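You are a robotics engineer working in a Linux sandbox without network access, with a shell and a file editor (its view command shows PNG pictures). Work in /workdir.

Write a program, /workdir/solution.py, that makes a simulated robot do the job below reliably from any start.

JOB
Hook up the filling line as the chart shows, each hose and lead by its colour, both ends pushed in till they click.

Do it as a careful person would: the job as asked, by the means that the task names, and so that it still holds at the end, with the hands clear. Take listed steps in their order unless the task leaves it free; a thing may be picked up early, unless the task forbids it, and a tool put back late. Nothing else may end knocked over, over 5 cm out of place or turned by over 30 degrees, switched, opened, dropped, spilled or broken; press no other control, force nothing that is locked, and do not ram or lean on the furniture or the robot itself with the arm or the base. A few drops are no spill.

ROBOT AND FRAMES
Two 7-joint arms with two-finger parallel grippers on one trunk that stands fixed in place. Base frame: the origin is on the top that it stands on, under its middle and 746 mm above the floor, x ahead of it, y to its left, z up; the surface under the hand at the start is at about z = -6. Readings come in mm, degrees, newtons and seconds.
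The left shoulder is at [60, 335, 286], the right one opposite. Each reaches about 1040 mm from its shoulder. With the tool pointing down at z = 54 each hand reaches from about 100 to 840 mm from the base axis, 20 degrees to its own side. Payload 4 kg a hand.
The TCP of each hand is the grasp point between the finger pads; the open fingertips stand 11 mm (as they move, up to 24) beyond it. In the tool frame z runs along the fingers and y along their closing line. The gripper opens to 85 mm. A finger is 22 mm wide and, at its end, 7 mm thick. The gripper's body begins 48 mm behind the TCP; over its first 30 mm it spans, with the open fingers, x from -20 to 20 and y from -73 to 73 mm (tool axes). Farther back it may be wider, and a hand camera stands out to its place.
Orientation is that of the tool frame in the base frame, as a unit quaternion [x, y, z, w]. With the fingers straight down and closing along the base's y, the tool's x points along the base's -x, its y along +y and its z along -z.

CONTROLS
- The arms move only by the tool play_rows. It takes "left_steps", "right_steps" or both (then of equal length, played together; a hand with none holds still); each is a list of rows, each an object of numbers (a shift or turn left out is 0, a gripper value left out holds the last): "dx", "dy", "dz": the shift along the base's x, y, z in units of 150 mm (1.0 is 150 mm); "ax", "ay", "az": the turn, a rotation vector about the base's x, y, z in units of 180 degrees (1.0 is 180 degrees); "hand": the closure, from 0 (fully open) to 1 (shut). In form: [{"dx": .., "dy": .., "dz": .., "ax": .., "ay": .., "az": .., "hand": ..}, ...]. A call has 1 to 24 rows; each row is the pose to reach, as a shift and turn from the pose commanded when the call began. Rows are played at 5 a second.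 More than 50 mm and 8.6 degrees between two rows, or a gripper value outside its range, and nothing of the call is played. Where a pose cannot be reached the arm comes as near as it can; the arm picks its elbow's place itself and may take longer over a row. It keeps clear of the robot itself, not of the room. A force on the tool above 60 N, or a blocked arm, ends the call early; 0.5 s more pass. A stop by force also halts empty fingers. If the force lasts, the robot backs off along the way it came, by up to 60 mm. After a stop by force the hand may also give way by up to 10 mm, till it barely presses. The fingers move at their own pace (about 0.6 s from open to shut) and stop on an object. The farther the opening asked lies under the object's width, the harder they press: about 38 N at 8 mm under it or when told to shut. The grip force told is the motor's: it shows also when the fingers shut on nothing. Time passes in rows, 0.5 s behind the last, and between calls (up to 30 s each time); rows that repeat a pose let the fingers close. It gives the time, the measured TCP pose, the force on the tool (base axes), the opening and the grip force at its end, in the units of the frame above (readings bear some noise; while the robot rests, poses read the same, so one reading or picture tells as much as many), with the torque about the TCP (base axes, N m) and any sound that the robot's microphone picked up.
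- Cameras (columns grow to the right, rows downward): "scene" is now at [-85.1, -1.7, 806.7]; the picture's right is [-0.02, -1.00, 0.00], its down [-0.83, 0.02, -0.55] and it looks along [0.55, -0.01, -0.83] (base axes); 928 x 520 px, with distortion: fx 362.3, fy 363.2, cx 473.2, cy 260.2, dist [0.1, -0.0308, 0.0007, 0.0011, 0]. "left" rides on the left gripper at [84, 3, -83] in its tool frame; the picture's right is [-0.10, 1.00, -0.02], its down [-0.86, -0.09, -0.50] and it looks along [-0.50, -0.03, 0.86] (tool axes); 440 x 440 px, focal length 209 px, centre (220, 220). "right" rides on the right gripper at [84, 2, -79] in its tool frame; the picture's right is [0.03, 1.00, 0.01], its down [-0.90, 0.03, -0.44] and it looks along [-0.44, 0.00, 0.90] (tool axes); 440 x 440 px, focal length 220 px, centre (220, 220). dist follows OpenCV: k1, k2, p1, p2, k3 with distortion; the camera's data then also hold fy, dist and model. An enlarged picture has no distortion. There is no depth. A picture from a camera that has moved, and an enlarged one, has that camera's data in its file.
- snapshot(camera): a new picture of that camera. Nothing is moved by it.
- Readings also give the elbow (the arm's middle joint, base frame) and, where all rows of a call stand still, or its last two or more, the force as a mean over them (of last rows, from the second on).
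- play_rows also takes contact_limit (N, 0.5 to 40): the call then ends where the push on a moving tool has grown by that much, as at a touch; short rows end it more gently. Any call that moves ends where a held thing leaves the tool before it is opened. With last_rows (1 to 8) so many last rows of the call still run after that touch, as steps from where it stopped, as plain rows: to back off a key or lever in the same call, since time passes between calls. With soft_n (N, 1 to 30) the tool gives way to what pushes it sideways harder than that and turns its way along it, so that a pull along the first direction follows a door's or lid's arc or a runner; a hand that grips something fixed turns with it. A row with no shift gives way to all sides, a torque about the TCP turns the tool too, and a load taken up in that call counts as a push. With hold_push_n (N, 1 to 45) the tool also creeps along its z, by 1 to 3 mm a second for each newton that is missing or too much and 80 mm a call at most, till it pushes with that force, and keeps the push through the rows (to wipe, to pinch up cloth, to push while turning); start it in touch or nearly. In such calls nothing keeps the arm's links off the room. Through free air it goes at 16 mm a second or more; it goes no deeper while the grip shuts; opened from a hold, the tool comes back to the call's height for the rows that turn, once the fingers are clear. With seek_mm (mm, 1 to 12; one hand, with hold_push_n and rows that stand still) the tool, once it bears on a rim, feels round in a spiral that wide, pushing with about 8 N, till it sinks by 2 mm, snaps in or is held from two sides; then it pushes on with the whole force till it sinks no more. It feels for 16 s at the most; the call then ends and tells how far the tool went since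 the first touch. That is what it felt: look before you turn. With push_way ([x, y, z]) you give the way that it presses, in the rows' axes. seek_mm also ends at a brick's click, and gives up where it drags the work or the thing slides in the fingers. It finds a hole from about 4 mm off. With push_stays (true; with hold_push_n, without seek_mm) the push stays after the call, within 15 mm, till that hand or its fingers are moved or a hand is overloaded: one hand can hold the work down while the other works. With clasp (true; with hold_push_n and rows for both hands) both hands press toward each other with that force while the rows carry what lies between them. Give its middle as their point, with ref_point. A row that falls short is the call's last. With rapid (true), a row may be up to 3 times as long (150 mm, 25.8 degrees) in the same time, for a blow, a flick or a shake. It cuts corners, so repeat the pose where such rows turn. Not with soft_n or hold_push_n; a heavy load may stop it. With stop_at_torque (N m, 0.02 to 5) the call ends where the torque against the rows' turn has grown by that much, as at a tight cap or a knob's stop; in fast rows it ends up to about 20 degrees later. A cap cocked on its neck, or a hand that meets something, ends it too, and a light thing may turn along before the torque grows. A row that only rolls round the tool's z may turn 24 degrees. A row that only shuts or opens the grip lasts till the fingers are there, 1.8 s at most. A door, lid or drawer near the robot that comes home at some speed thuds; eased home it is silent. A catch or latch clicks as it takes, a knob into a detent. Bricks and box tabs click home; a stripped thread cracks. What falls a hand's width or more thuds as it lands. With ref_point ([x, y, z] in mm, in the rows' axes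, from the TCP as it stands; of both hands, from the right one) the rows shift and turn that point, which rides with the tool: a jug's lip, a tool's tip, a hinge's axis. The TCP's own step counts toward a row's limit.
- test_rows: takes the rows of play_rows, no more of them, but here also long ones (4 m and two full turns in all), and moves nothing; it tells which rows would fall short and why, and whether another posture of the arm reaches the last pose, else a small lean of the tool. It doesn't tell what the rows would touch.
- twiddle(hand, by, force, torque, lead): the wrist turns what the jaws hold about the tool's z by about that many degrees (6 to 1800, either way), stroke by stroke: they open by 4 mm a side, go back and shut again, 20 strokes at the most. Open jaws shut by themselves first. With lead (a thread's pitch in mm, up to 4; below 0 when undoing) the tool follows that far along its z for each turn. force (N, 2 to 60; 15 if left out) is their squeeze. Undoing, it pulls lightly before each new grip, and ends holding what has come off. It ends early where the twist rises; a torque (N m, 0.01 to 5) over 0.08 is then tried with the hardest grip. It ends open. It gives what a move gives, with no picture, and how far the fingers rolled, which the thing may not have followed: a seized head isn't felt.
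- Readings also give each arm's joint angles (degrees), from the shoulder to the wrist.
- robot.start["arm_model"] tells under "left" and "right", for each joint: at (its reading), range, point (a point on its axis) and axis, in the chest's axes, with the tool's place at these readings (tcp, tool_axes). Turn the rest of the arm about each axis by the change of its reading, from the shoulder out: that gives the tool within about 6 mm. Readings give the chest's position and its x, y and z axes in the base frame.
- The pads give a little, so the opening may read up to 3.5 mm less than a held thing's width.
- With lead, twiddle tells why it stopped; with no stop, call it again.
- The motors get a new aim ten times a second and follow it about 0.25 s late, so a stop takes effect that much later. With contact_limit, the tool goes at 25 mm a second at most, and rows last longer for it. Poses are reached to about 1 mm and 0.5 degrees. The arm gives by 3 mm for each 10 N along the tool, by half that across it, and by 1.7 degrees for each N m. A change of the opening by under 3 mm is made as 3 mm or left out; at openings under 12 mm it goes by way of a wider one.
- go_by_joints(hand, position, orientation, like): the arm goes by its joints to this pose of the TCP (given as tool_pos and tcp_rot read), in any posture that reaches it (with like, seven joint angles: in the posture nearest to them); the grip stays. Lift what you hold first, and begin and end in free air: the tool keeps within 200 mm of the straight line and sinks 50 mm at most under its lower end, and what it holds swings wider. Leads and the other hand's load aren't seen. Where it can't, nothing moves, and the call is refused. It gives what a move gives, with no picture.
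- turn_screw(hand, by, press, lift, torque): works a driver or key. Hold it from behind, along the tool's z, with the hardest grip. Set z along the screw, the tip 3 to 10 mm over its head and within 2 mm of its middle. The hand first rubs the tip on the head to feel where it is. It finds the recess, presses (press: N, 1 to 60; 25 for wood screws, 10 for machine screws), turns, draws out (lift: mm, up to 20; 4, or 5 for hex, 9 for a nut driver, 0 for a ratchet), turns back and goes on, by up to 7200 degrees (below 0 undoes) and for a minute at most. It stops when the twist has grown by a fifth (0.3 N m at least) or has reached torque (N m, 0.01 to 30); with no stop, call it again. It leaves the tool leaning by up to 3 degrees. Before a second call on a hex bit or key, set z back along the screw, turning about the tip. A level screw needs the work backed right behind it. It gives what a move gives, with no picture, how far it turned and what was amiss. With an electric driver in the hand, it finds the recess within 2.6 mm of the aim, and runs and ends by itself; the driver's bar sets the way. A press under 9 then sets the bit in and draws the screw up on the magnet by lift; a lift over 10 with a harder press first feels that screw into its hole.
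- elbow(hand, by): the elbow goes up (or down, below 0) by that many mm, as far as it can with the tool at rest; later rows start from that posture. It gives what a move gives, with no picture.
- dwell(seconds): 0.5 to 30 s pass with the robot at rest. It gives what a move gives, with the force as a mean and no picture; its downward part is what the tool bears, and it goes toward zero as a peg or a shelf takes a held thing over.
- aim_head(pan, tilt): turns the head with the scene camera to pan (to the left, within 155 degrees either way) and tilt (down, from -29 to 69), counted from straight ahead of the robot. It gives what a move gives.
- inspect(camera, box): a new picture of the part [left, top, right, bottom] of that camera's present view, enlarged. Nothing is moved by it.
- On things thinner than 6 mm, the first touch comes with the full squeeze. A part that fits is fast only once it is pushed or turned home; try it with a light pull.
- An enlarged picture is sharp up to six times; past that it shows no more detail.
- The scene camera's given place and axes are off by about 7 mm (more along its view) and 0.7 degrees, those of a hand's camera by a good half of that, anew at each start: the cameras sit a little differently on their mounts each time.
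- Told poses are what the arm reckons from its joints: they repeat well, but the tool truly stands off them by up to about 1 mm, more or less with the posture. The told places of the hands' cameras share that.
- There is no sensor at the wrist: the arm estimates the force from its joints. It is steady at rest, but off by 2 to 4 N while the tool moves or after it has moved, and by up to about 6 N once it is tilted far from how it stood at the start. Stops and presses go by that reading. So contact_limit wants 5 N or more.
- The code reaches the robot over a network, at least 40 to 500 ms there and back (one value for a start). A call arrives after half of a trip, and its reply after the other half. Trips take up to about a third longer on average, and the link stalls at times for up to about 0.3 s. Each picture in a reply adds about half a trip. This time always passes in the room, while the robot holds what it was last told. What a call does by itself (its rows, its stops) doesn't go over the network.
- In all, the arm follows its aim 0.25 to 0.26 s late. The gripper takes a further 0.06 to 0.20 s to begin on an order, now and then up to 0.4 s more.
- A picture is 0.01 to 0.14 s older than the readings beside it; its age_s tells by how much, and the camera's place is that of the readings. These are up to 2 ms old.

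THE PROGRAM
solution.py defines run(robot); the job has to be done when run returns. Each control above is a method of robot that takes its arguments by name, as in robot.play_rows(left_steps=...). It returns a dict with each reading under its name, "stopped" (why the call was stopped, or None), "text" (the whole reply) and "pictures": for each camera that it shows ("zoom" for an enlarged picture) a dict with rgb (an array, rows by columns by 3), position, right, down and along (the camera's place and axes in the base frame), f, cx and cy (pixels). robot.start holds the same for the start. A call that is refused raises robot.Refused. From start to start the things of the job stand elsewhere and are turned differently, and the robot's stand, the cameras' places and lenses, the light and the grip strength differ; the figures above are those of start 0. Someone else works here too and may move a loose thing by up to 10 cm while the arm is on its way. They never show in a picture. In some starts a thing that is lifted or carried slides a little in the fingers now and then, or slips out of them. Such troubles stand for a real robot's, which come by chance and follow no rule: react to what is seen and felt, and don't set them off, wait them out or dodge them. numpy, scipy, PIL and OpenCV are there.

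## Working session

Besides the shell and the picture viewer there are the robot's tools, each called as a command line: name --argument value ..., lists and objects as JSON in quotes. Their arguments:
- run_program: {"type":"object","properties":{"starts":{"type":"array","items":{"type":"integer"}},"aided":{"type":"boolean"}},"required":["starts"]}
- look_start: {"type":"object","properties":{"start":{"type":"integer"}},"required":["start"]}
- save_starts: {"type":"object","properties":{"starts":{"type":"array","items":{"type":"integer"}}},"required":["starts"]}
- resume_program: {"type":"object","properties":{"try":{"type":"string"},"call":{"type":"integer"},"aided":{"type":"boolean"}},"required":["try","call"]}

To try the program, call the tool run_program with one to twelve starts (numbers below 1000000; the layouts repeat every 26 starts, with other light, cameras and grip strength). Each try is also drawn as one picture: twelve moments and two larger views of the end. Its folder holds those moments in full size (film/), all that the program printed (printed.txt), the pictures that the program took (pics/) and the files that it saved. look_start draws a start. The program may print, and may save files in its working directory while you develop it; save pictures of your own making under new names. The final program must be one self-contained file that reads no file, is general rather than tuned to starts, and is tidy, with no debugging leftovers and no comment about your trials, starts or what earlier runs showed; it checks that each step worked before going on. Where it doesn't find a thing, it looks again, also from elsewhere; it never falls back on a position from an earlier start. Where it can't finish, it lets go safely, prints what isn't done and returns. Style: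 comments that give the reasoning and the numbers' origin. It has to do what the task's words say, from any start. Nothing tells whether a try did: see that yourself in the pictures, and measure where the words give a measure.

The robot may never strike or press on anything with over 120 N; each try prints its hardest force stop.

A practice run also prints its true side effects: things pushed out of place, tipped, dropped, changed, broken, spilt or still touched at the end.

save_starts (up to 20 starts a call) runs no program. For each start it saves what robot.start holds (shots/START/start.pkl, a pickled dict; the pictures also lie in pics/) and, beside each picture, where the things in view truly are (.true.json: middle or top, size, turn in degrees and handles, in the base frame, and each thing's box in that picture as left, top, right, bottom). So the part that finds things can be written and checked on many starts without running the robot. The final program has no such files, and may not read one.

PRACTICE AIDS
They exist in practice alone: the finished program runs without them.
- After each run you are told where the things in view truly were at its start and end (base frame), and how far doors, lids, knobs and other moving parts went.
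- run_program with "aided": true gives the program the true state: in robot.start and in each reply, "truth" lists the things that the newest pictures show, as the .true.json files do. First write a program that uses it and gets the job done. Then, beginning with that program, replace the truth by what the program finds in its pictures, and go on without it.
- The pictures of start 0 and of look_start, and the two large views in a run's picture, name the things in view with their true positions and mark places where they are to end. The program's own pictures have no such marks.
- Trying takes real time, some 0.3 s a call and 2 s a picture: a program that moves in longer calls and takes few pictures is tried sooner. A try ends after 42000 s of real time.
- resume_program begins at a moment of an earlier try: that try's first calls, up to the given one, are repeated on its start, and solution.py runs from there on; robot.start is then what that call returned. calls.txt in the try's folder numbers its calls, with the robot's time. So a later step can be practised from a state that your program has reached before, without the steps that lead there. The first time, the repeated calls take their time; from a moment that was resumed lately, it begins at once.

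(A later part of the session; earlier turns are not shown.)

```bash
cd /workdir && cat src/e_survey.py src/f_chart.py src/g_cords.py
```

```text
# --------------------------------------------------------------------- measuring the sockets

RING = 8.5  # each socket is a dark hole in a grey disc; this much of the disc's 10.5 mm is plain
FINGERS_DOWN = np.diag([-1.0, 1.0, -1.0])
TRAVEL_GAP = 34.0


def face_grid(line, left, right, top, bottom, cell, depth=0.0):
    y, z = np.meshgrid(np.arange(left, right, -cell), np.arange(top, bottom, -cell))
    return line.out(np.stack([np.full_like(y, depth), y, z], -1))


def socket_likeness(view, grid, cell, hole, ring=RING):
    """At each point of a grid on the devices' fronts, how well a socket fits there (up to 1)."""
    rgb, shown = view.sample(grid)
    half = int(ring / cell)
    radius = np.hypot(*np.mgrid[-half:half + 1, -half:half + 1]) * cell
    inside = (radius < ring).astype(np.float32)
    inside /= inside.sum()
    pattern = ramp(radius, hole - 0.4, hole + 0.4)
    pattern -= (pattern * inside).sum()
    pattern /= np.sqrt((pattern ** 2 * inside).sum())
    grey = rgb.mean(-1)
    spread = cv2.filter2D(grey ** 2, -1, inside) - cv2.filter2D(grey, -1, inside) ** 2
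    likeness = cv2.filter2D(grey, -1, (pattern * inside).astype(np.float32)) / np.sqrt(np.maximum(spread, 0) + 9)
    return likeness * shown


def find_socket(view, line, place, hole, reach, ring=RING):
    """Where the view shows the socket that is expected within reach of that place; None if it doesn't."""
    cell, span = 0.2, reach + ring + 1
    x, y, z = line.into(place)
    grid = face_grid(line, y + span, y - span, z + span, z - span, cell, x)
    likeness = socket_likeness(view, grid, cell, hole, ring) * (length(grid - place) < reach)
    if likeness.max() < 0.7:
        return None
    weight = np.maximum(likeness - (likeness.max() - 0.03), 0)
    found = (grid * weight[..., None]).sum((0, 1)) / weight.sum()
    return found if length(found - place) < reach - 0.5 else None


def match_row(view, line):
    """The line's frame to about 2 mm from a view of many sockets. They look alike, so the whole
    uneven pattern is matched at once. None if fewer than five fit."""
    cell, left, top = 0.8, 90.0, 115.0
    grid = face_grid(line, left, -760, top, -25, cell)
    near = {hole: cv2.blur(cv2.dilate(ramp(socket_likeness(view, grid, cell, hole), 0.55, 0.75), np.ones((7, 7))), (5, 5))
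            for hole in {s.hole for s in SOCKETS}}
    middle, eye = SOCKET_PLACES.mean(0), line.into(view.pose.pos)
    shifts = np.mgrid[-51:52:3, -44:45:2, -18:19:3].reshape(3, -1).T
    best = (0.0,)
    for heading in np.arange(-5, 5.1, 0.5):
        rot, score = spin("z", heading), 0.0
        for socket, place in zip(SOCKETS, SOCKET_PLACES):
            ray = rot @ (place - middle) + middle + shifts - eye
            seen = eye - ray * eye[0] / ray[:, :1]
            score = score + ndimage.map_coordinates(near[socket.hole], [(top - seen[:, 2]) / cell, (left - seen[:, 1]) / cell], order=1)
        if score.max() > best[0]:
            best = (score.max(), Pose(middle - rot @ middle + shifts[score.argmax()], rot))
    return line @ best[1] if best[0] > 4.5 else None


def viewing_pose(arm, target, heading, lean, distance):
    """The tool's pose from which its camera sees the target, a little clear of the fingertips
    (they begin 34 degrees off the tool's z)."""
    rot = spin("z", heading) @ spin("y", -lean) @ FINGERS_DOWN
    return Pose(target - rot @ (arm.mount.pos + distance * spin("y", -22.0)[:, 2]), rot)


class Survey:
    """All sightings of sockets. One fit to them gives the line's frame, each socket's place and
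    how each hand camera truly sits, which is told only to about 4 mm."""

    def __init__(self, rig):
        self.rig = rig
        self.views = []  # (hand's number, the camera's told pose)
        self.sightings = []  # (view's number, socket's number, x / z and y / z in the camera)
        self.offsets = np.zeros_like(SOCKET_PLACES)

    def socket(self, k):
        """The socket's frame: the middle of its mouth, x pointing in."""
        return self.rig.line @ Pose(SOCKET_PLACES[k] + self.offsets[k])

    def add(self, arm, view, reach):
        """Take in the sockets that a view shows and tell how many they are."""
        before = len(self.sightings)
        for k, socket in enumerate(SOCKETS):
            place = self.socket(k).pos
            slant = unit(place - view.pose.pos) @ self.rig.line.ahead
            corners = place + self.rig.line.rot[:, 1] * np.array([[-11.0], [11.0]]) + UP * np.array([[[-11.0]], [[11.0]]])
            if slant > 0.35 and view.sample(corners)[1].all():
                found = find_socket(view, self.rig.line, place, socket.hole, reach)
                if found is not None:
                    ray = view.pose.into(found)
                    self.sightings.append((len(self.views), k, *(ray[:2] / ray[2])))
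        if len(self.sightings) > before:
            self.views.append((HANDS.index(arm.name), view.told))
            self._fit()
        return len(self.sightings) - before

    def _fit(self):
        data = np.array(self.sightings)
        view, socket = data[:, :2].astype(int).T
        hand = np.array([self.views[v][0] for v in view])
        eyes, axes = (np.array([getattr(self.views[v][1], part) for v in view]) for part in ("pos", "rot"))

        def split(p):
            return Pose.aimed(p[:3], p[3]), p[4:16].reshape(2, 6), p[16:52].reshape(-1, 3), p[52:].reshape(-1, 3)

        def misfit(p):
            line, mounts, offsets, sags = split(p)
            c = np.einsum("ni,nij->nj", line.out(SOCKET_PLACES + offsets)[socket] - eyes - sags[view], axes)
            c = np.einsum("ni,nij->nj", c - mounts[hand, :3], turn(mounts[:, 3:])[hand])
            miss = (c[:, :2] / c[:, 2:] - data[:, 2:]) / 0.001  # half a pixel of an enlarged picture
            miss /= (1 + (miss / 3) ** 2) ** 0.375  # a false sighting counts for little
            # The other terms say how far each is expected to be off: the mounts by 2.5 mm (5 along
            # the view) and 0.25 degrees an axis, the sockets by 0.6 mm and the arm's own reckoning by 0.4 mm.
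            return np.r_[miss.ravel(), (mounts / (2.5, 2.5, 5, 0.25, 0.25, 0.25)).ravel(), offsets.ravel() / 0.6, sags.ravel() / 0.4]

        first = np.r_[self.rig.line.pos, self.rig.line.heading, np.zeros(48 + 3 * len(self.views))]
        self.rig.line, mounts, self.offsets, _ = split(least_squares(misfit, first).x)
        for name, mount in zip(HANDS, mounts):
            self.rig.arms[name].mount_error = Pose(mount[:3], turn(mount[3:]))

    def _look(self, arm, socket, heading, lean, distance, width=None):
        line = self.rig.line
        target = self.socket(socket).pos
        for less in (0, 10, 20):  # a steeper view where the arm can't reach the first
            if arm.go(viewing_pose(arm, target, line.heading + heading, lean - less, distance)):
                points = None if width is None else target + np.outer([-width, width], line.rot[:, 1])
                return self.rig.look(arm.name, points, 14)
        return None

    def measure(self, arm):
        """Look at the sockets with one hand: first at the whole row, then at its middle from several sides."""
        nearer = min((4, 7), key=lambda k: abs(length(self.socket(k).pos - arm.kin.shoulder) - 520))
        for socket, lean, distance in ((nearer, 30, 290), (5, 35, 330), (6, 20, 260), (3, 30, 290)):
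            view = self._look(arm, socket, 0, lean, distance)
            line = view and match_row(view, self.rig.line)
            if line is not None:
                self.rig.line = line
                if self.add(arm, view, 7) >= 4:
                    break
        else:
            raise Trouble(f"the {arm.name} hand does not find the sockets")
        side = 1 if arm.name == "left" else -1
        good = 0
        for heading, lean in ((0, 50), (-35 * side, 20), (0, 12), (45 * side, 25), (20 * side, 35), (-15 * side, 35)):
            view = self._look(arm, nearer, heading, lean, 200, 92)
            good += view is not None and self.add(arm, view, 9) >= 2
            if good == 4:
                break
        if good < 2:
            raise Trouble(f"the {arm.name} hand sees the sockets from too few sides")


# ------------------------------------------------------------------------------------ the chart

# The chart draws the sockets as a row of dots 14 mm wide, in their order, each in the colour of
# its cord. These are the dots' places as shares of the row, which is about 360 mm long.
DOTS = np.array([0, 0.111, 0.187, 0.285, 0.361, 0.437, 0.513, 0.590, 0.686, 0.762, 0.873, 1])
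CHART_CELL = 1.5


def chart_grid(line):
    """Points in the plane in which the chart roughly leans, behind the pump."""
    y, up = np.meshgrid(np.arange(20, -600, -CHART_CELL), np.arange(300, 20, -CHART_CELL))
    return line.out(np.stack([175 + 0.42 * up, y, 115 + 0.91 * up], -1))


def read_chart(view, line):
    """The numbers of the two sockets of each colour, from left to right; None if not readable."""
    rgb, shown = view.sample(chart_grid(line))
    paper = np.percentile(rgb[50:-30, 120:-120], 65, axis=(0, 1))
    inks = [name for name in COLOURS if name != "white"]
    shares = tints(rgb / paper)
    # Over 10 mm a dot is all of one colour, unlike a line or a letter, and it has paper round it.
    filled = np.stack([cv2.blur(shares[name] * shown, (7, 7)) for name in inks])
    on_paper = ramp(cv2.blur(filled.max(0), (25, 25)), 0.55, 0.42)
    dot = cv2.dilate(ramp(filled.max(0), 0.6, 1.0) * on_paper, np.ones((3, 3)))
    firsts = np.argwhere(cv2.dilate(dot, np.ones((3, 3))) > 0.3)
    best = (0.0, None)
    for span, slope, skew in itertools.product(range(320, 411, 4), np.arange(-0.14, 0.141, 0.01), (-0.08, -0.04, 0, 0.04, 0.08)):
        row = np.outer(DOTS + skew * DOTS * (1 - DOTS), [slope, 1]) * span / CHART_CELL
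        places = firsts[:, None] + np.round(row).astype(int)
        places = places[((places >= 0) & (places < dot.shape)).all((1, 2))]
        score = dot[places[..., 0], places[..., 1]].sum(1)
        if len(score) and score.max() > best[0]:
            best = (score.max(), places[score.argmax()])
    if best[0] < 6:
        return None
    names = []
    for r, c in best[1]:
        near = filled[:, max(r - 1, 0):r + 2, max(c - 1, 0):c + 2].max((1, 2))
        names.append(inks[near.argmax()] if near.max() > 0.55 else "white")
    wiring = {colour: [k for k, name in enumerate(names) if name == colour] for colour in COLOURS}
    fits = all(len(pair) == 2 and all(SOCKETS[k].hole == SHAPES[colour].pin + 0.5 for k in pair)
               for colour, pair in wiring.items())
    return wiring if fits else None


# ------------------------------------------------------------------- finding cords and plugs

# A plug's frame: origin in the middle of its body's front, x along its nose or pin. Its parts, as
# measured in pictures: the radii of body, pin and cord, and the lengths of pin and cord.
Shape = namedtuple("Shape", "body pin cord nose reach")
SHAPES = {"red": Shape(8, 4, 3.5, 12, 195), "yellow": Shape(8, 4, 3.5, 12, 190),
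          "blue": Shape(8, 4, 3.5, 12, 310), "green": Shape(8, 4, 3.5, 12, 310),
          "white": Shape(7, 1.75, 2, 14, 340), "black": Shape(7, 2.75, 2, 9.5, 340)}
BODY, TAIL = 29.0, 36.0  # from the body's front to its back, and to where the cord begins

Sighting = namedtuple("Sighting", "colour pose score path under")


class BenchMap:
    """Views laid flat on the bench in front of the devices, with each colour's share in each cell."""

    CELL, FAR, LEFT, RIGHT = 1.25, -540.0, 320.0, -980.0

    def __init__(self, rig, views, slack=2.0):
        """The views share one camera place, which may be off by slack."""
        line = self.line = rig.line
        eye = line.into(views[0].pose.pos)
        x, y = np.meshgrid(np.arange(self.FAR, 10, self.CELL), np.arange(self.RIGHT, self.LEFT, self.CELL), indexing="ij")
        grid = np.stack([x, y, np.full_like(x, 7.0)], -1)
        coarse = grid[::2, ::2]
        screened = np.min([rig.room_distance(line.out(coarse + (eye - coarse) * (z - 7) / (eye[2] - 7)))
                           for z in (0, 7, SOCKET_HEIGHT, 78)], 0) < slack
        on_bench = cv2.resize(screened.astype(np.uint8), x.shape[::-1]) == 0
        self.shown, self.ratio = np.zeros(x.shape, bool), np.ones(grid.shape, np.float32)
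        for view in views:
            rgb, shown = view.sample(line.out(grid))
            shown &= on_bench
            if shown.any():
                self.ratio[shown] = (rgb / self._bare(rgb, shown))[shown]
                self.shown |= shown
        self.share = {name: share.astype(np.float32) for name, share in tints(self.ratio).items()}
        self._foreign = {}

    @staticmethod
    def _bare(rgb, shown):
        """The bare bench's colour at each cell, with its soft shadows: a median over 55 mm."""
        nearest = ndimage.distance_transform_edt(~shown[::3, ::3], return_distances=False, return_indices=True)
        # What isn't shown is filled by mirroring, so that a cord along its rim doesn't spread.
        mirrored = np.clip(2 * nearest - np.indices(nearest.shape[1:]), 0, np.array(nearest.shape[1:])[:, None, None] - 1)
        small = rgb[::3, ::3][tuple(nearest)][tuple(mirrored)]
        bare = cv2.medianBlur(small.astype(np.uint8), 15).astype(np.float32)
        return np.maximum(cv2.resize(cv2.blur(bare, (5, 5)), rgb.shape[1::-1]), 8.0)

    def _at(self, layer, xy, outside=0.0):
        cells = (np.asarray(xy)[..., :2] - (self.FAR, self.RIGHT)) / self.CELL
        return ndimage.map_coordinates(layer, np.moveaxis(cells, -1, 0), order=1, cval=outside)

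    def others(self, colour):
        return np.max([share for name, share in self.share.items() if name != colour], axis=0)

    def shows(self, points):
        return (self._at(self.shown.astype(np.float32), self.line.into(points)) > 0.9).all()

    def clutter(self, colour, pose, back, front, near, far):
        """The area (mm2) that other cords cover in two strips, one on each side of a pose's x."""
        if colour not in self._foreign:
            # A shadow is half as dark as the black lead, and thin fringes of colour are no cords.
            solid = np.any([share > 0.7 if name != "black" else self.ratio.max(-1) * (2 - share) < 0.44
                            for name, share in self.share.items() if name != colour], 0)
            self._foreign[colour] = ndimage.binary_opening(solid, np.ones((2, 2))).astype(np.float32)
        across = np.arange(near, far)
        spots = lattice(np.eye(3)[:2], np.arange(back, front), np.r_[across, -across])
        return self._at(self._foreign[colour], self.line.into(pose.out(spots))).sum()

    def plugs(self, colour):
        """The plugs of that colour, the surest first. A plug is a patch of the body's size that
        has its cord behind it and nothing of its colour beside or ahead of it."""
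        shape = SHAPES[colour]
        gloss = cv2.getStructuringElement(cv2.MORPH_ELLIPSE, (7, 7))  # a bright streak runs along the body
        share = cv2.morphologyEx(self.share[colour], cv2.MORPH_CLOSE, gloss)
        thick = cv2.blur(share, (9, 9))
        cells = np.argwhere((thick > 0.55) & (thick > cv2.dilate(thick, np.ones((9, 9))) - 0.15))
        if not len(cells):
            return []
        middles = cells[::len(cells) // 4000 + 1] * self.CELL + (self.FAR, self.RIGHT)
        headings = np.arange(0, 360, 6.0)

        def probe(layer, along, across, outside=0.0):
            spots = np.stack(np.meshgrid(along, across, indexing="ij"), -1) @ spin("z", -headings)[:, None, :2, :2]
            return self._at(layer, middles[:, None, None, None] + spots, outside)

        cord = np.maximum(cv2.dilate(share, np.ones((7, 7))), 0.4 * ~self.shown)
        sides = np.array([-1, 1])
        score = (probe(share, np.linspace(-11, 13, 7), 0.65 * shape.body * sides).min(-1).mean(-1)
                 - 0.6 * probe(share, (-12, -4, 4, 12), (shape.body + 4) * sides).mean((-1, -2))
                 - 0.3 * probe(share, (-22, -26), 7 * sides).mean((-1, -2))
                 - 0.6 * probe(share, (18, 22, 26, 32), (-4, 0, 4)).max(-1).mean(-1)
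                 - 0.4 * (1 - probe(cord, (-30, -37, -44), [0], 0.4).mean((-1, -2))))
        found = []
        while score.max() > 0.45 and len(found) < 4:
            k, h = np.unravel_index(score.argmax(), score.shape)
            local = Pose.aimed([*middles[k], shape.body], headings[h]) @ Pose([BODY / 2, 0, 0])
            path, under, firm = self._trace(colour, local)
            if firm:
                found.append(Sighting(colour, self.line @ local, score[k, h], self.line.out(path), under))
            score[length(middles - middles[k]) < 15] = 0
        return found

    def _trace(self, colour, plug):
        """Follow the cord from a plug by a beam search. Gives its path, the colours that lie over
        it, and whether it begins as a cord should."""
        step, share, shape = 5.0, self.share[colour], SHAPES[colour]
        gain = cv2.blur(np.maximum(cv2.dilate(share, np.ones((2, 2))), 0.45 * np.maximum(self.others(colour), ~self.shown)), (2, 2), anchor=(0, 0)) - 0.5
        paths, headings, totals = plug.out([[[-TAIL, 0, 0]]])[..., :2], np.array([plug.heading + 180]), np.zeros((1, 1))
        bends = np.arange(-36, 37, 9.0)
        for _ in range(int(shape.reach / step) - 3):
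            heading = (headings[:, None] + bends).ravel()
            came = np.repeat(np.arange(len(paths)), len(bends))
            point = paths[came, -1] + step * spin("z", heading)[:, :2, 0]
            total = totals[came, -1] + self._at(gain, point, -0.05) - np.tile((bends / 60) ** 2, len(paths))
            order = np.argsort(-total)
            _, unlike = np.unique(np.round(np.c_[point / 2, heading / 15])[order], axis=0, return_index=True)
            keep = order[np.sort(unlike)[:60]]
            paths, headings = np.concatenate([paths[came[keep]], point[keep, None]], 1), heading[keep]
            totals = np.c_[totals[came[keep]], total[keep]]
        path = paths[0, :max(totals[0].argmax(), 1) + 1]
        fine = np.concatenate([np.linspace(a, b, 5, endpoint=False) for a, b in zip(path, path[1:])])
        broken = self._at(cv2.dilate(share, np.ones((2, 2))), fine) < 0.6
        broken[:6] = False  # the ferrule
        under = {name for name in COLOURS if name != colour and (broken & (self._at(self.share[name], fine) > 0.5)).any()}
        return np.c_[path, np.full(len(path), shape.cord)], under, totals[0, 12] > -0.7
```

```bash
cd /workdir && cat src/h_fit.py src/i_move.py src/j_plug.py
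```

```text
# ----------------------------------------------------------------- measuring a plug from close by

def lathe(colour):
    """A plug's profile from its cord to its tip: (x, radius, number of the paint from there on)."""
    s = SHAPES[colour]
    hose = s.cord > 3  # its coupler has a white ferrule and a black seal; a lead has a boot
    seal = [(5.3, s.pin, 2), (6.55, s.pin, 1)] if hose else []
    return np.array([(-TAIL - 1, s.cord, 0), (-TAIL, s.cord, hose), (-TAIL, s.cord + 0.4, hose), (-BODY, 4.85, 0),
                     (-BODY, 0.75 * s.body, 0), (3 - BODY, s.body, 0), (-1, s.body, 0), (0, s.body - 1, 0), (0, s.pin, 1),
                     *seal, (s.nose - 2.8, s.pin, 1), (s.nose, 0.55 * s.pin, 1), (s.nose, 0, 1)], float)


def outline(colour, plug, eye):
    """Points on the edges that a plug shows to an eye, and the edges' directions there."""
    x, r, paint = lathe(colour).T
    e = plug.into(eye)
    frame = plug @ Pose(np.zeros(3), spin("x", np.degrees(np.arctan2(e[2], e[1]))))  # its y toward the eye
    e = frame.into(eye)
    dx, dr = np.diff(x), np.diff(r)
    # A band of the profile faces the eye where the cosine of the angle round the axis is over this.
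    edge_on = (dx * r[:-1] + dr * (e[0] - x[:-1])) / np.maximum(dx * e[1], 1e-6)
    points, ways = [], []
    for k in range(len(dx)):
        if dx[k] > 1.9 and abs(edge_on[k]) < 1:
            for angle, share in itertools.product(np.arccos(edge_on[k]) * np.array([-1, 1]), np.arange(1, dx[k] - 0.7, 1.5) / dx[k]):
                out = np.array([0, np.cos(angle), np.sin(angle)])
                points.append([x[k] + share * dx[k], 0, 0] + (r[k] + share * dr[k]) * out)
                ways.append([dx[k], 0, 0] + dr[k] * out)
        for angle in np.linspace(0, 2 * np.pi, 2 * int(2 * r[k] + 2) if k else 0, endpoint=False):
            before, after = np.cos(angle) > edge_on[k - 1:k + 1]
            if before != after or before and paint[k - 1] != paint[k]:
                points.append([x[k], r[k] * np.cos(angle), r[k] * np.sin(angle)])
                ways.append([0, -np.sin(angle), np.cos(angle)])
    points, ways = np.array(points), unit(ways)
    sight = points[:, None] + unit(e - points)[:, None] * np.arange(0.4, 40, 0.5)[:, None]
    free = (length(sight[..., 1:]) > np.interp(sight[..., 0], x, r, 0, 0) - 0.03).all(1)
    return frame.out(points[free]), ways[free] @ frame.rot.T


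class Edges:
    """The colour edges of an enlarged picture, to which a plug's outline is fitted."""

    def __init__(self, view, line, near):
        self.view, self.line, self.scale = view, line, float(view.pixels_per_mm(near))
        # Dividing by the brightness round it makes an edge as strong in shadow as in light.
        light = view.rgb.astype(np.float32) + 10
        self.level = cv2.GaussianBlur(light.mean(-1), (0, 0), 2.5)
        image = 2 * light - light.mean(-1, keepdims=True)  # hue counts double, as shading has none
        self.slopes = {}
        for name, blur in (("coarse", max(0.45 * self.scale, 1.0)), ("fine", 1.2)):
            smooth = cv2.GaussianBlur(image, (0, 0), blur)
            self.slopes[name] = [cv2.Sobel(smooth, -1, *axis, scale=np.hypot(blur, 1) / 8) for axis in ((1, 0), (0, 1))]

    def contour(self, colour, plug):
        """The outline's points that aren't hidden by a finger or in a socket, with their normals."""
        points, ways = outline(colour, plug, self.view.pose.pos)
        keep = self.view.sample(points[None])[1][0] & (distance_to_line(self.line.into(points)) > 0.3)
        along = unit(self.view.project(points + 0.1 * ways) - self.view.project(points))
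        return points[keep], (along[:, ::-1] * (1, -1))[keep]

    def strength(self, kind, uv, normals):
        """The change of colour along the normals at these pixels, and the brightness there."""
        uv = np.clip(uv, -10, 1e4).astype(np.float32)
        across = sum(cv2.remap(slope, uv, None, cv2.INTER_LINEAR) * normals[:, k, None] for k, slope in enumerate(self.slopes[kind]))
        return length(across), cv2.remap(self.level, uv, None, cv2.INTER_LINEAR, borderValue=1e6)

    def scan(self, colour, plugs, shifts):
        """The best of these poses, each tried with all these shifts."""
        best = (-1.0, plugs[0])
        for plug in plugs:
            points, normals = self.contour(colour, plug)
            if len(points) > 10:
                strength = np.divide(*self.strength("coarse", self.view.project(points + shifts[:, None]), normals))
                score = (strength / (strength + 0.25)).mean(1)
                if score.max() > best[0]:
                    best = (score.max(), plug.shifted(shifts[score.argmax()]))
        return best[1]

    def matches(self, colour, plug, reach):
        """For each point of the outline: its normal, the pixel of the edge near it and that edge's weight."""
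        points, normals = self.contour(colour, plug)
        if not len(points):
            return points, normals, normals, np.zeros(0)
        offsets = np.linspace(-1, 1, 41) * max(reach * self.scale, 2.5)
        uv = self.view.project(points) + offsets[:, None, None] * normals
        change, level = self.strength("fine", uv, normals)
        peaks = (change / level)[1:-1] * (change[1:-1] >= np.maximum(change[:-2], change[2:]))
        best = (peaks / (peaks + 0.25) * (1 - 0.5 * (offsets[1:-1, None] / offsets[-1]) ** 2)).argmax(0)
        each = np.arange(len(points))
        return points, normals, uv[best + 1, each], ramp(peaks[best, each], 0.04, 0.15)


def nudged(plug, by):
    """A plug shifted along its own axes and turned about its middle, up and then to the left."""
    return plug @ Pose.aimed(np.subtract(by[:3], [BODY / 2, 0, 0]), by[4], by[3]) @ Pose([BODY / 2, 0, 0])


def fit_plug(colour, edges, plug, expected, doubt):
    """Draw a plug's pose onto the edges. What they leave open stays as expected, within the doubt
    (three shifts, two turns). Gives the pose and the share of its outline that lies on an edge."""
    middle = np.array([-BODY / 2, 0, 0])
    for reach in (1.5, 1.0, 0.7, 0.5):
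        points, normals, uv, weights = edges.matches(colour, plug, reach)
        own = plug.into(points)

        def gaps(pose):
            return ((edges.view.project(pose.out(own)) - uv) * normals).sum(1) / edges.scale

        def misfit(by):
            pose = nudged(plug, by)
            miss = gaps(pose) * weights / 0.25
            off = np.r_[expected.into(pose.out(middle)) - middle, np.degrees(pose.ahead @ expected.rot)[:0:-1]]
            return np.r_[miss / (1 + 2 * miss ** 2) ** 0.35, off / doubt]  # a false edge counts for little

        plug = nudged(plug, least_squares(misfit, np.zeros(5), max_nfev=10).x)
    return plug, (weights * (abs(gaps(plug)) < 0.4)).sum() / max(len(weights), 20)


def enlarged(arm, colour, plug, margin):
    ends = plug.out([(-TAIL, 0, 0), (SHAPES[colour].nose, 0, 0)])
    return Edges(arm.rig.look(arm.name, ends, margin), arm.rig.line, plug.pos)


def measure_lying(arm, colour, rough):
    """The pose of a loose plug from the hand's camera; None if no plug lies about there."""
    edges = enlarged(arm, colour, rough, 14)
    rest = arm.rig.bench + SHAPES[colour].body
    sight = edges.view.pose.pos - rough.pos
    sight /= sight[2]
    flat = Pose.aimed(rough.pos + (rest - rough.pos[2]) * sight, rough.heading)
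    # Most plugs lie flat, but one may be propped on a cord or hang from its own.
    for heights, rises in (([rough.pos[2] - rest], [rough.rise]), ((0, 7, 15, 25, 36), (-36, -24, -12, 0, 12, 24))):
        turned = [nudged(flat, [0, 0, 0, rise, swing]) for rise in rises for swing in range(-16, 17, 4)]
        shifts = lattice([*flat.rot.T[:2], sight], np.linspace(-8, 8, 21), np.linspace(-5, 5, 13), heights)
        plug, support = fit_plug(colour, edges, edges.scan(colour, turned, shifts), flat, (30, 30, 12, 15, 30))
        print("  lying", colour, P(plug), round(plug.pos[2] - rest, 1), round(support, 2))  #dev
        if support > 0.6:
            if plug.out([-BODY / 2, 0, 0])[2] < rest + 5 and abs(plug.rise) < 6:
                # The bench's height is known better than the plug's size in the picture tells it.
                plug = fit_plug(colour, edges, plug, flat, (30, 30, 0.1, 0.5, 30))[0]
            return plug
    return None


def measure_held(edges, colour, expected):
    """The pose of the plug in the fingers, where it may have slid or tipped; None if it isn't seen."""
    slides = np.arange(-10, 10.1, 0.5)
    for sinks, tips, doubt in (([0], [0], (3, 1, 0.6, 0.8, 0.5)), (range(-8, 7, 2), range(-40, 41, 4), (6, 1, 3, 12, 0.5))):
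        shifts = lattice(expected.rot.T, slides, np.linspace(-1.5, 1.5, 5), sinks)
        first = edges.scan(colour, [nudged(expected, [0, 0, 0, tip, 0]) for tip in tips], shifts)
        plug, support = fit_plug(colour, edges, first, expected, doubt)
        print("  held", P(expected.inverse() @ plug), round(support, 2))  #dev
        if support > 0.6:
            return plug
    return plug if support > 0.35 else None


def measure_standout(arm, colour, socket):
    """How far the body of the plug in a socket stands off the device; None if no plug is seen there."""
    edges = enlarged(arm, colour, socket @ Pose([-5, 0, 0]), 9)
    shifts = lattice(socket.rot.T[:2], np.arange(-SHAPES[colour].nose, 2.1, 0.4), np.linspace(-2, 2, 9))
    plug, support = fit_plug(colour, edges, edges.scan(colour, [socket @ Pose([-0.5, 0, 0])], shifts), socket, (10, 1, 0.2, 1, 2))
    print("  standout", P(socket.inverse() @ plug), round(support, 2))  #dev
    return -socket.into(plug.pos)[0] if support > 0.4 else None


# ------------------------------------------------------------------- planning grasps and carries

FINGER = 7.0  # a fingertip's thickness
CARRY_HEIGHT = 75.0  # of a carried plug: the fingertips then pass 15 mm over those in their sockets
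HOVER, LOOK = 28.0, 110.0  # heights over the grasp for the last and the first look at a plug

# handle: the frame of what is taken; grip: the tool in that frame; way: the handle's later poses
Move = namedtuple("Move", "cost arm posture handle radius grip opening way")


def grip_frame(radius, lean, roll, opening):
    """The tool in a plug's frame. It leans back, so that its body clears the devices and its camera
    looks over the plug at the socket. The fingers stay 5 mm behind the front and 1 mm over the bench."""
    rot = spin("x", roll) @ spin("y", -lean) @ FINGERS_DOWN
    lean, tilt = np.radians([lean, abs(roll)])
    depth = (radius - min(1.0, radius / 5) - (opening / 2 + FINGER) * np.sin(tilt)) / np.cos(tilt)
    tips = spin("x", roll) @ [-5 - PAD_HALF * np.cos(lean), 0, PAD_HALF * np.sin(lean) - depth]
    return Pose(tips - rot[:, 2] * fingertip(2 * radius), rot)


def raised(tool, by):
    """The tool drawn up from a grasp in the plane of its pads."""
    return tool.shifted(by * unit(UP - tool.rot[:, 1] * tool.rot[2, 1]))


def cheapest_move(arms, choices):
    """The best of the choices (penalty, handle, radius, grip, opening, way) that an arm can do, or None."""
    best, barred = None, set()
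    for penalty, handle, radius, grip, opening, way in sorted(choices, key=lambda choice: choice[0]):
        if best is not None and penalty + 3 > best.cost:
            break
        grasp = handle @ grip
        for arm in arms:
            if (arm, handle, grip) in barred or not len(arm.options(grasp, opening)[0]):
                barred.add((arm, handle, grip))
                continue
            if len(arm.options(way[-1] @ grip, opening)[0]):
                plan = arm.plan([raised(grasp, LOOK), raised(grasp, HOVER), grasp] + [pose @ grip for pose in way], opening)
                if plan and (best is None or plan[0] / 3 + penalty < best.cost):
                    best = Move(plan[0] / 3 + penalty, arm, plan[1][0], handle, radius, grip, opening, way)
    return best


def carry_way(line, plug, k, swing, detour, roll):
    """A plug's poses from the bench into socket k: up, across to a place that far before the socket
    while it turns by swing, then forward and down."""
    start = line.inverse() @ plug
    top = np.r_[start.pos[:2], CARRY_HEIGHT]
    before = np.array([-detour, SOCKETS[k].y, CARRY_HEIGHT])
    out = np.array([min(top[0], -detour), top[1], CARRY_HEIGHT])
    count = int(max(length(before - out) / 90, abs(swing) / 25)) + 1
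    way = [Pose(top, start.rot)]
    way += [Pose.aimed(out + s * (before - out), s * swing - swing, (1 - s) * start.rise, s * roll) for s in np.linspace(0, 1, count + 1)]
    way += [Pose.aimed(SOCKET_PLACES[k] + (x, 0, z), 0, 0, roll) for x, z in ((-34, CARRY_HEIGHT - SOCKET_HEIGHT), (-34, 0), (0, 0))]
    return [line @ pose for pose in way]


def free_openings(bench, colour, handle, radius):
    """The openings, the wider first, at which the fingers land on the bare bench beside a handle."""
    return [opening for opening in (2 * radius + 12, 2 * radius + 6)
            if bench.clutter(colour, handle, -28, -3, radius + 1.5, opening / 2 + FINGER + 1.5) < 12]


def plan_hookup(rig, arms, colour, plug, openings, k, swing, anchor):
    """How to take a plug and bring it to socket k. anchor: where its cord is fast, if it is."""
    radius, choices = SHAPES[colour].body, []
    for (narrow, opening), lean, roll in itertools.product(enumerate(openings), (10, 20, 30, 42), (0, -8, 8)):
        if roll and opening != openings[-1]:
            continue
        grip = grip_frame(radius, lean, roll, opening)
        for end_roll, (rank, detour) in itertools.product((0, -15, 15, -30, 30), enumerate((120, 70, 180))):
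            way = carry_way(rig.line, plug, k, swing, detour, end_roll - roll)
            if anchor is None or max(length(pose.out([-TAIL, 0, 0]) - anchor) for pose in way[1:]) < max(
                    0.85 * SHAPES[colour].reach, length(way[0].out([-TAIL, 0, 0]) - anchor) + 3):
                penalty = narrow + (lean - 10) / 5 + abs(roll) / 2 + abs(end_roll) / 7 + 1.5 * rank
                choices.append((penalty, plug, radius, grip, opening, way))
    return cheapest_move(arms, choices)


def awkwardness(bench, colour, plug):
    """How bad a place is for a loose plug: near the devices or other cords, or hard to reach."""
    x, y, _ = bench.line.into(plug.pos)
    to_feet = min(np.hypot(plug.pos[0] - 60, plug.pos[1] - foot) for foot in (-335, 0, 335))
    return (10 * ramp(-x, 110, 30) + 5 * ramp(bench.clutter(colour, plug, -50, 20, 0, 35), 0, 300)
            + 10 * ramp(to_feet, 210, 90) + 10 * ramp(length(plug.pos[:2]), 720, 920) + 100 * (x < -430 or not -900 < y < 230))


def plan_tow(rig, bench, seen, swing, anchor, by_cord):
    """How to draw a plug that can't be taken as it lies to a better place: by its body, with the
    hand at any slant, or else by its cord."""
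    colour, plug, shape = seen.colour, seen.pose, SHAPES[seen.colour]
    middle = plug @ Pose([-16, 0, 0])
    holds = [] if by_cord else [(0, middle, shape.body, (0, -10, 10, -17, 17, -24, 24))]
    holds += [(5 * n + 20, Pose.aimed(seen.path[n], bearing(seen.path[n - 3] - seen.path[n + 3])), shape.cord, [0])
              for n in (5, 9, 14, 20, 28) if n + 3 < len(seen.path)]
    for slack, hold, radius, rolls in holds:
        goals = []
        for heading, distance in itertools.product(range(0, 360, 30), (60, 100, 150)):
            shift = distance * spin("z", heading)[:, 0]
            if anchor is not None and length(hold.pos + shift - anchor) > shape.reach - slack - 15:
                continue
            trail = middle.pos - hold.pos - shift
            if slack and length(trail) < slack + 45:
                continue
            twist = 0 if slack else np.clip(swing, -30, 30)
            ends = Pose.aimed(hold.pos + shift + unit(trail) * slack, bearing(trail) if slack else plug.heading + twist)
            goals.append((awkwardness(bench, colour, ends @ Pose([16, 0, 0])) + distance / 100, shift, twist))
        goals = sorted(goals, key=lambda goal: goal[0])[:5]
        choices = []
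        for facing in (0, 180):
            to_handle = Pose.aimed([0, 0, 0], facing) @ Pose([16, 0, 0])
            handle = hold @ to_handle
            for opening, lean, roll in itertools.product(free_openings(bench, colour, handle, max(radius, 5)), (0, 20, 40), rolls):
                grip = grip_frame(radius, lean, roll, opening)
                for cost, shift, twist in goals:
                    way = [Pose.aimed(np.r_[(hold.pos + s * shift)[:2], rig.bench + radius + lift], hold.heading + s * twist) @ to_handle
                           for s, lift in ((0.15, 0 if roll else 12), (0.5, 12), (1, 12), (1, 1))]
                    choices.append((cost + lean / 20 + abs(roll) * opening / 100, handle, radius, grip, opening, way))
        move = cheapest_move(rig.arms.values(), choices)
        if move:
            return move
    return None


# ------------------------------------------------------------------------ pushing a plug home

HARDEST_PUSH = 50.0  # push fits take 45 N at most, and the robot stops itself at 60
FLUSH = 1.3  # a plug that is home is seen within this of its device


def push(arm, home, axis, overrun):
    """Push along the axis toward the tool's pose home, in short steps, till it clicks, the force is
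    at its limit or the tool is past home by overrun. Then take the force off. Gives whether it
    clicked and the greatest force."""
    rig = arm.rig
    heard, idle, hardest = len(rig.heard), arm.force, 0.0
    slack = Pose(arm.aim.pos - arm.pose.pos, arm.aim.rot @ arm.pose.rot.T)
    log = [(arm.aim.pos, arm.aim.rot, arm.pose.pos, arm.pose.rot, arm.force, arm._read("wrist_torque"), arm.joints)]; PUSHES.append((arm.name, home.pos, axis, log)); txt = []  #dev
    for _ in range(30):
        force = idle - arm.force
        along = force @ axis
        hardest = max(hardest, along)
        txt.append("%.1f:%.0f,%.0f,%.0f" % ((arm.pose.pos - home.pos) @ axis, *(force @ rig.line.rot)))  #dev
        if "snap" in rig.heard[heard:] or along > HARDEST_PUSH - 3 or (arm.pose.pos - home.pos) @ axis > overrun:
            break
        aside = force - along * axis
        aside *= ramp(length(aside), 2, 5)  # the reading is off by 2 to 4 N
        twist = turn(0.7 * turn_vector(home.rot @ arm.pose.rot.T))
        step = (3.0 if along < 35 else 2.0) * (axis + 0.15 * UP * ramp(along, 3, 8))
        if not arm.glide(Pose(arm.aim.pos + step - 0.2 * aside, twist @ arm.aim.rot)):
            break
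        log.append((arm.aim.pos, arm.aim.rot, arm.pose.pos, arm.pose.rot, arm.force, arm._read("wrist_torque"), arm.joints))  #dev
    print("  push", " ".join(txt), rig.heard[heard:])  #dev
    arm.glide(Pose(arm.pose.pos + slack.pos, slack.rot @ arm.pose.rot), step=8)
    return "snap" in rig.heard[heard:], hardest


def lined_up(tool, plug, socket):
    """The tool's pose that puts the plug it holds home in the socket, turned as little as may be."""
    twist = Rot.align_vectors([socket.ahead], [plug.ahead])[0].as_matrix()
    return Pose(socket.pos + twist @ (tool.pos - plug.pos), twist @ tool.rot)


def insert(arm, colour, k, socket, held):
    """Put the plug, which is held before the socket, into it. held is the plug's pose in the
    tool's frame. Gives whether it clicked; if not, it is at least so far in that it stays."""
    rig, shape, axis = arm.rig, SHAPES[colour], socket.ahead
    # The camera looks from behind and above, so a miss is most likely one in height.
    for aside, higher in ((0, 0), (0, 1.3), (0, -1.3), (0, 2.6), (0, -2.6), (1.3, 0), (-1.3, 0)):
        plug = arm.pose @ held
        view = rig.look(arm.name, [plug.out([-TAIL, 0, 0]), socket.pos], 10)
        plug = measure_held(Edges(view, rig.line, plug.pos), colour, plug)
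        if plug is None or abs(arm.gap - 2 * shape.body) > 2.5:
            raise Trouble(f"the {colour} plug is no longer properly in the fingers")
        view.hidden[:] = 0  # the hole shows in the narrow slot between the fingers
        hole = find_socket(view, rig.line, socket.pos, SOCKETS[k].hole, 4, SOCKETS[k].hole + 2)
        print("  hole", None if hole is None else socket.into(hole))  #dev
        mouth = Pose(socket.pos if hole is None else hole, socket.rot) @ Pose([0, aside, higher])
        home, held = lined_up(arm.pose, plug, mouth), arm.pose.inverse() @ plug
        if not arm.plan([home.shifted(-30 * axis), home.shifted(-4 * axis)], arm.gap, from_here=True):
            raise Trouble(f"the {colour} plug has turned too far in the fingers")
        if not arm.settle(home.shifted(-(shape.nose + 2.5) * axis), limit=8):
            raise Trouble(f"something is in the way before {SOCKETS[k].label}")
        clicked, _ = push(arm, home, axis, 2.5)
        if clicked:
            return True
        standout = measure_standout(arm, colour, mouth)
        if standout is not None and standout < shape.nose - 4:
            return False
        arm.glide(home.shifted(-34 * axis), step=5)
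    raise Trouble(f"the {colour} plug does not go into {SOCKETS[k].label}")


def press_home(arm, colour, socket, grip):
    """Where the fingers slid on the body, they take the plug by its neck and push on its shoulder.
    They begin open, beside the body. Gives whether it clicked or stood the hardest push."""
    home = socket @ Pose([5 - BODY - 0.5, 0, 0]) @ grip
    standout = measure_standout(arm, colour, socket)
    if standout is None:
        return False
    arm.settle(home.shifted(-(standout + 0.5) * socket.ahead), limit=8)
    arm.set_gap(0)
    clicked, force = push(arm, home, socket.ahead, 6)
    arm.set_gap(2 * SHAPES[colour].body + 10)
    return clicked or force > HARDEST_PUSH - 6
```

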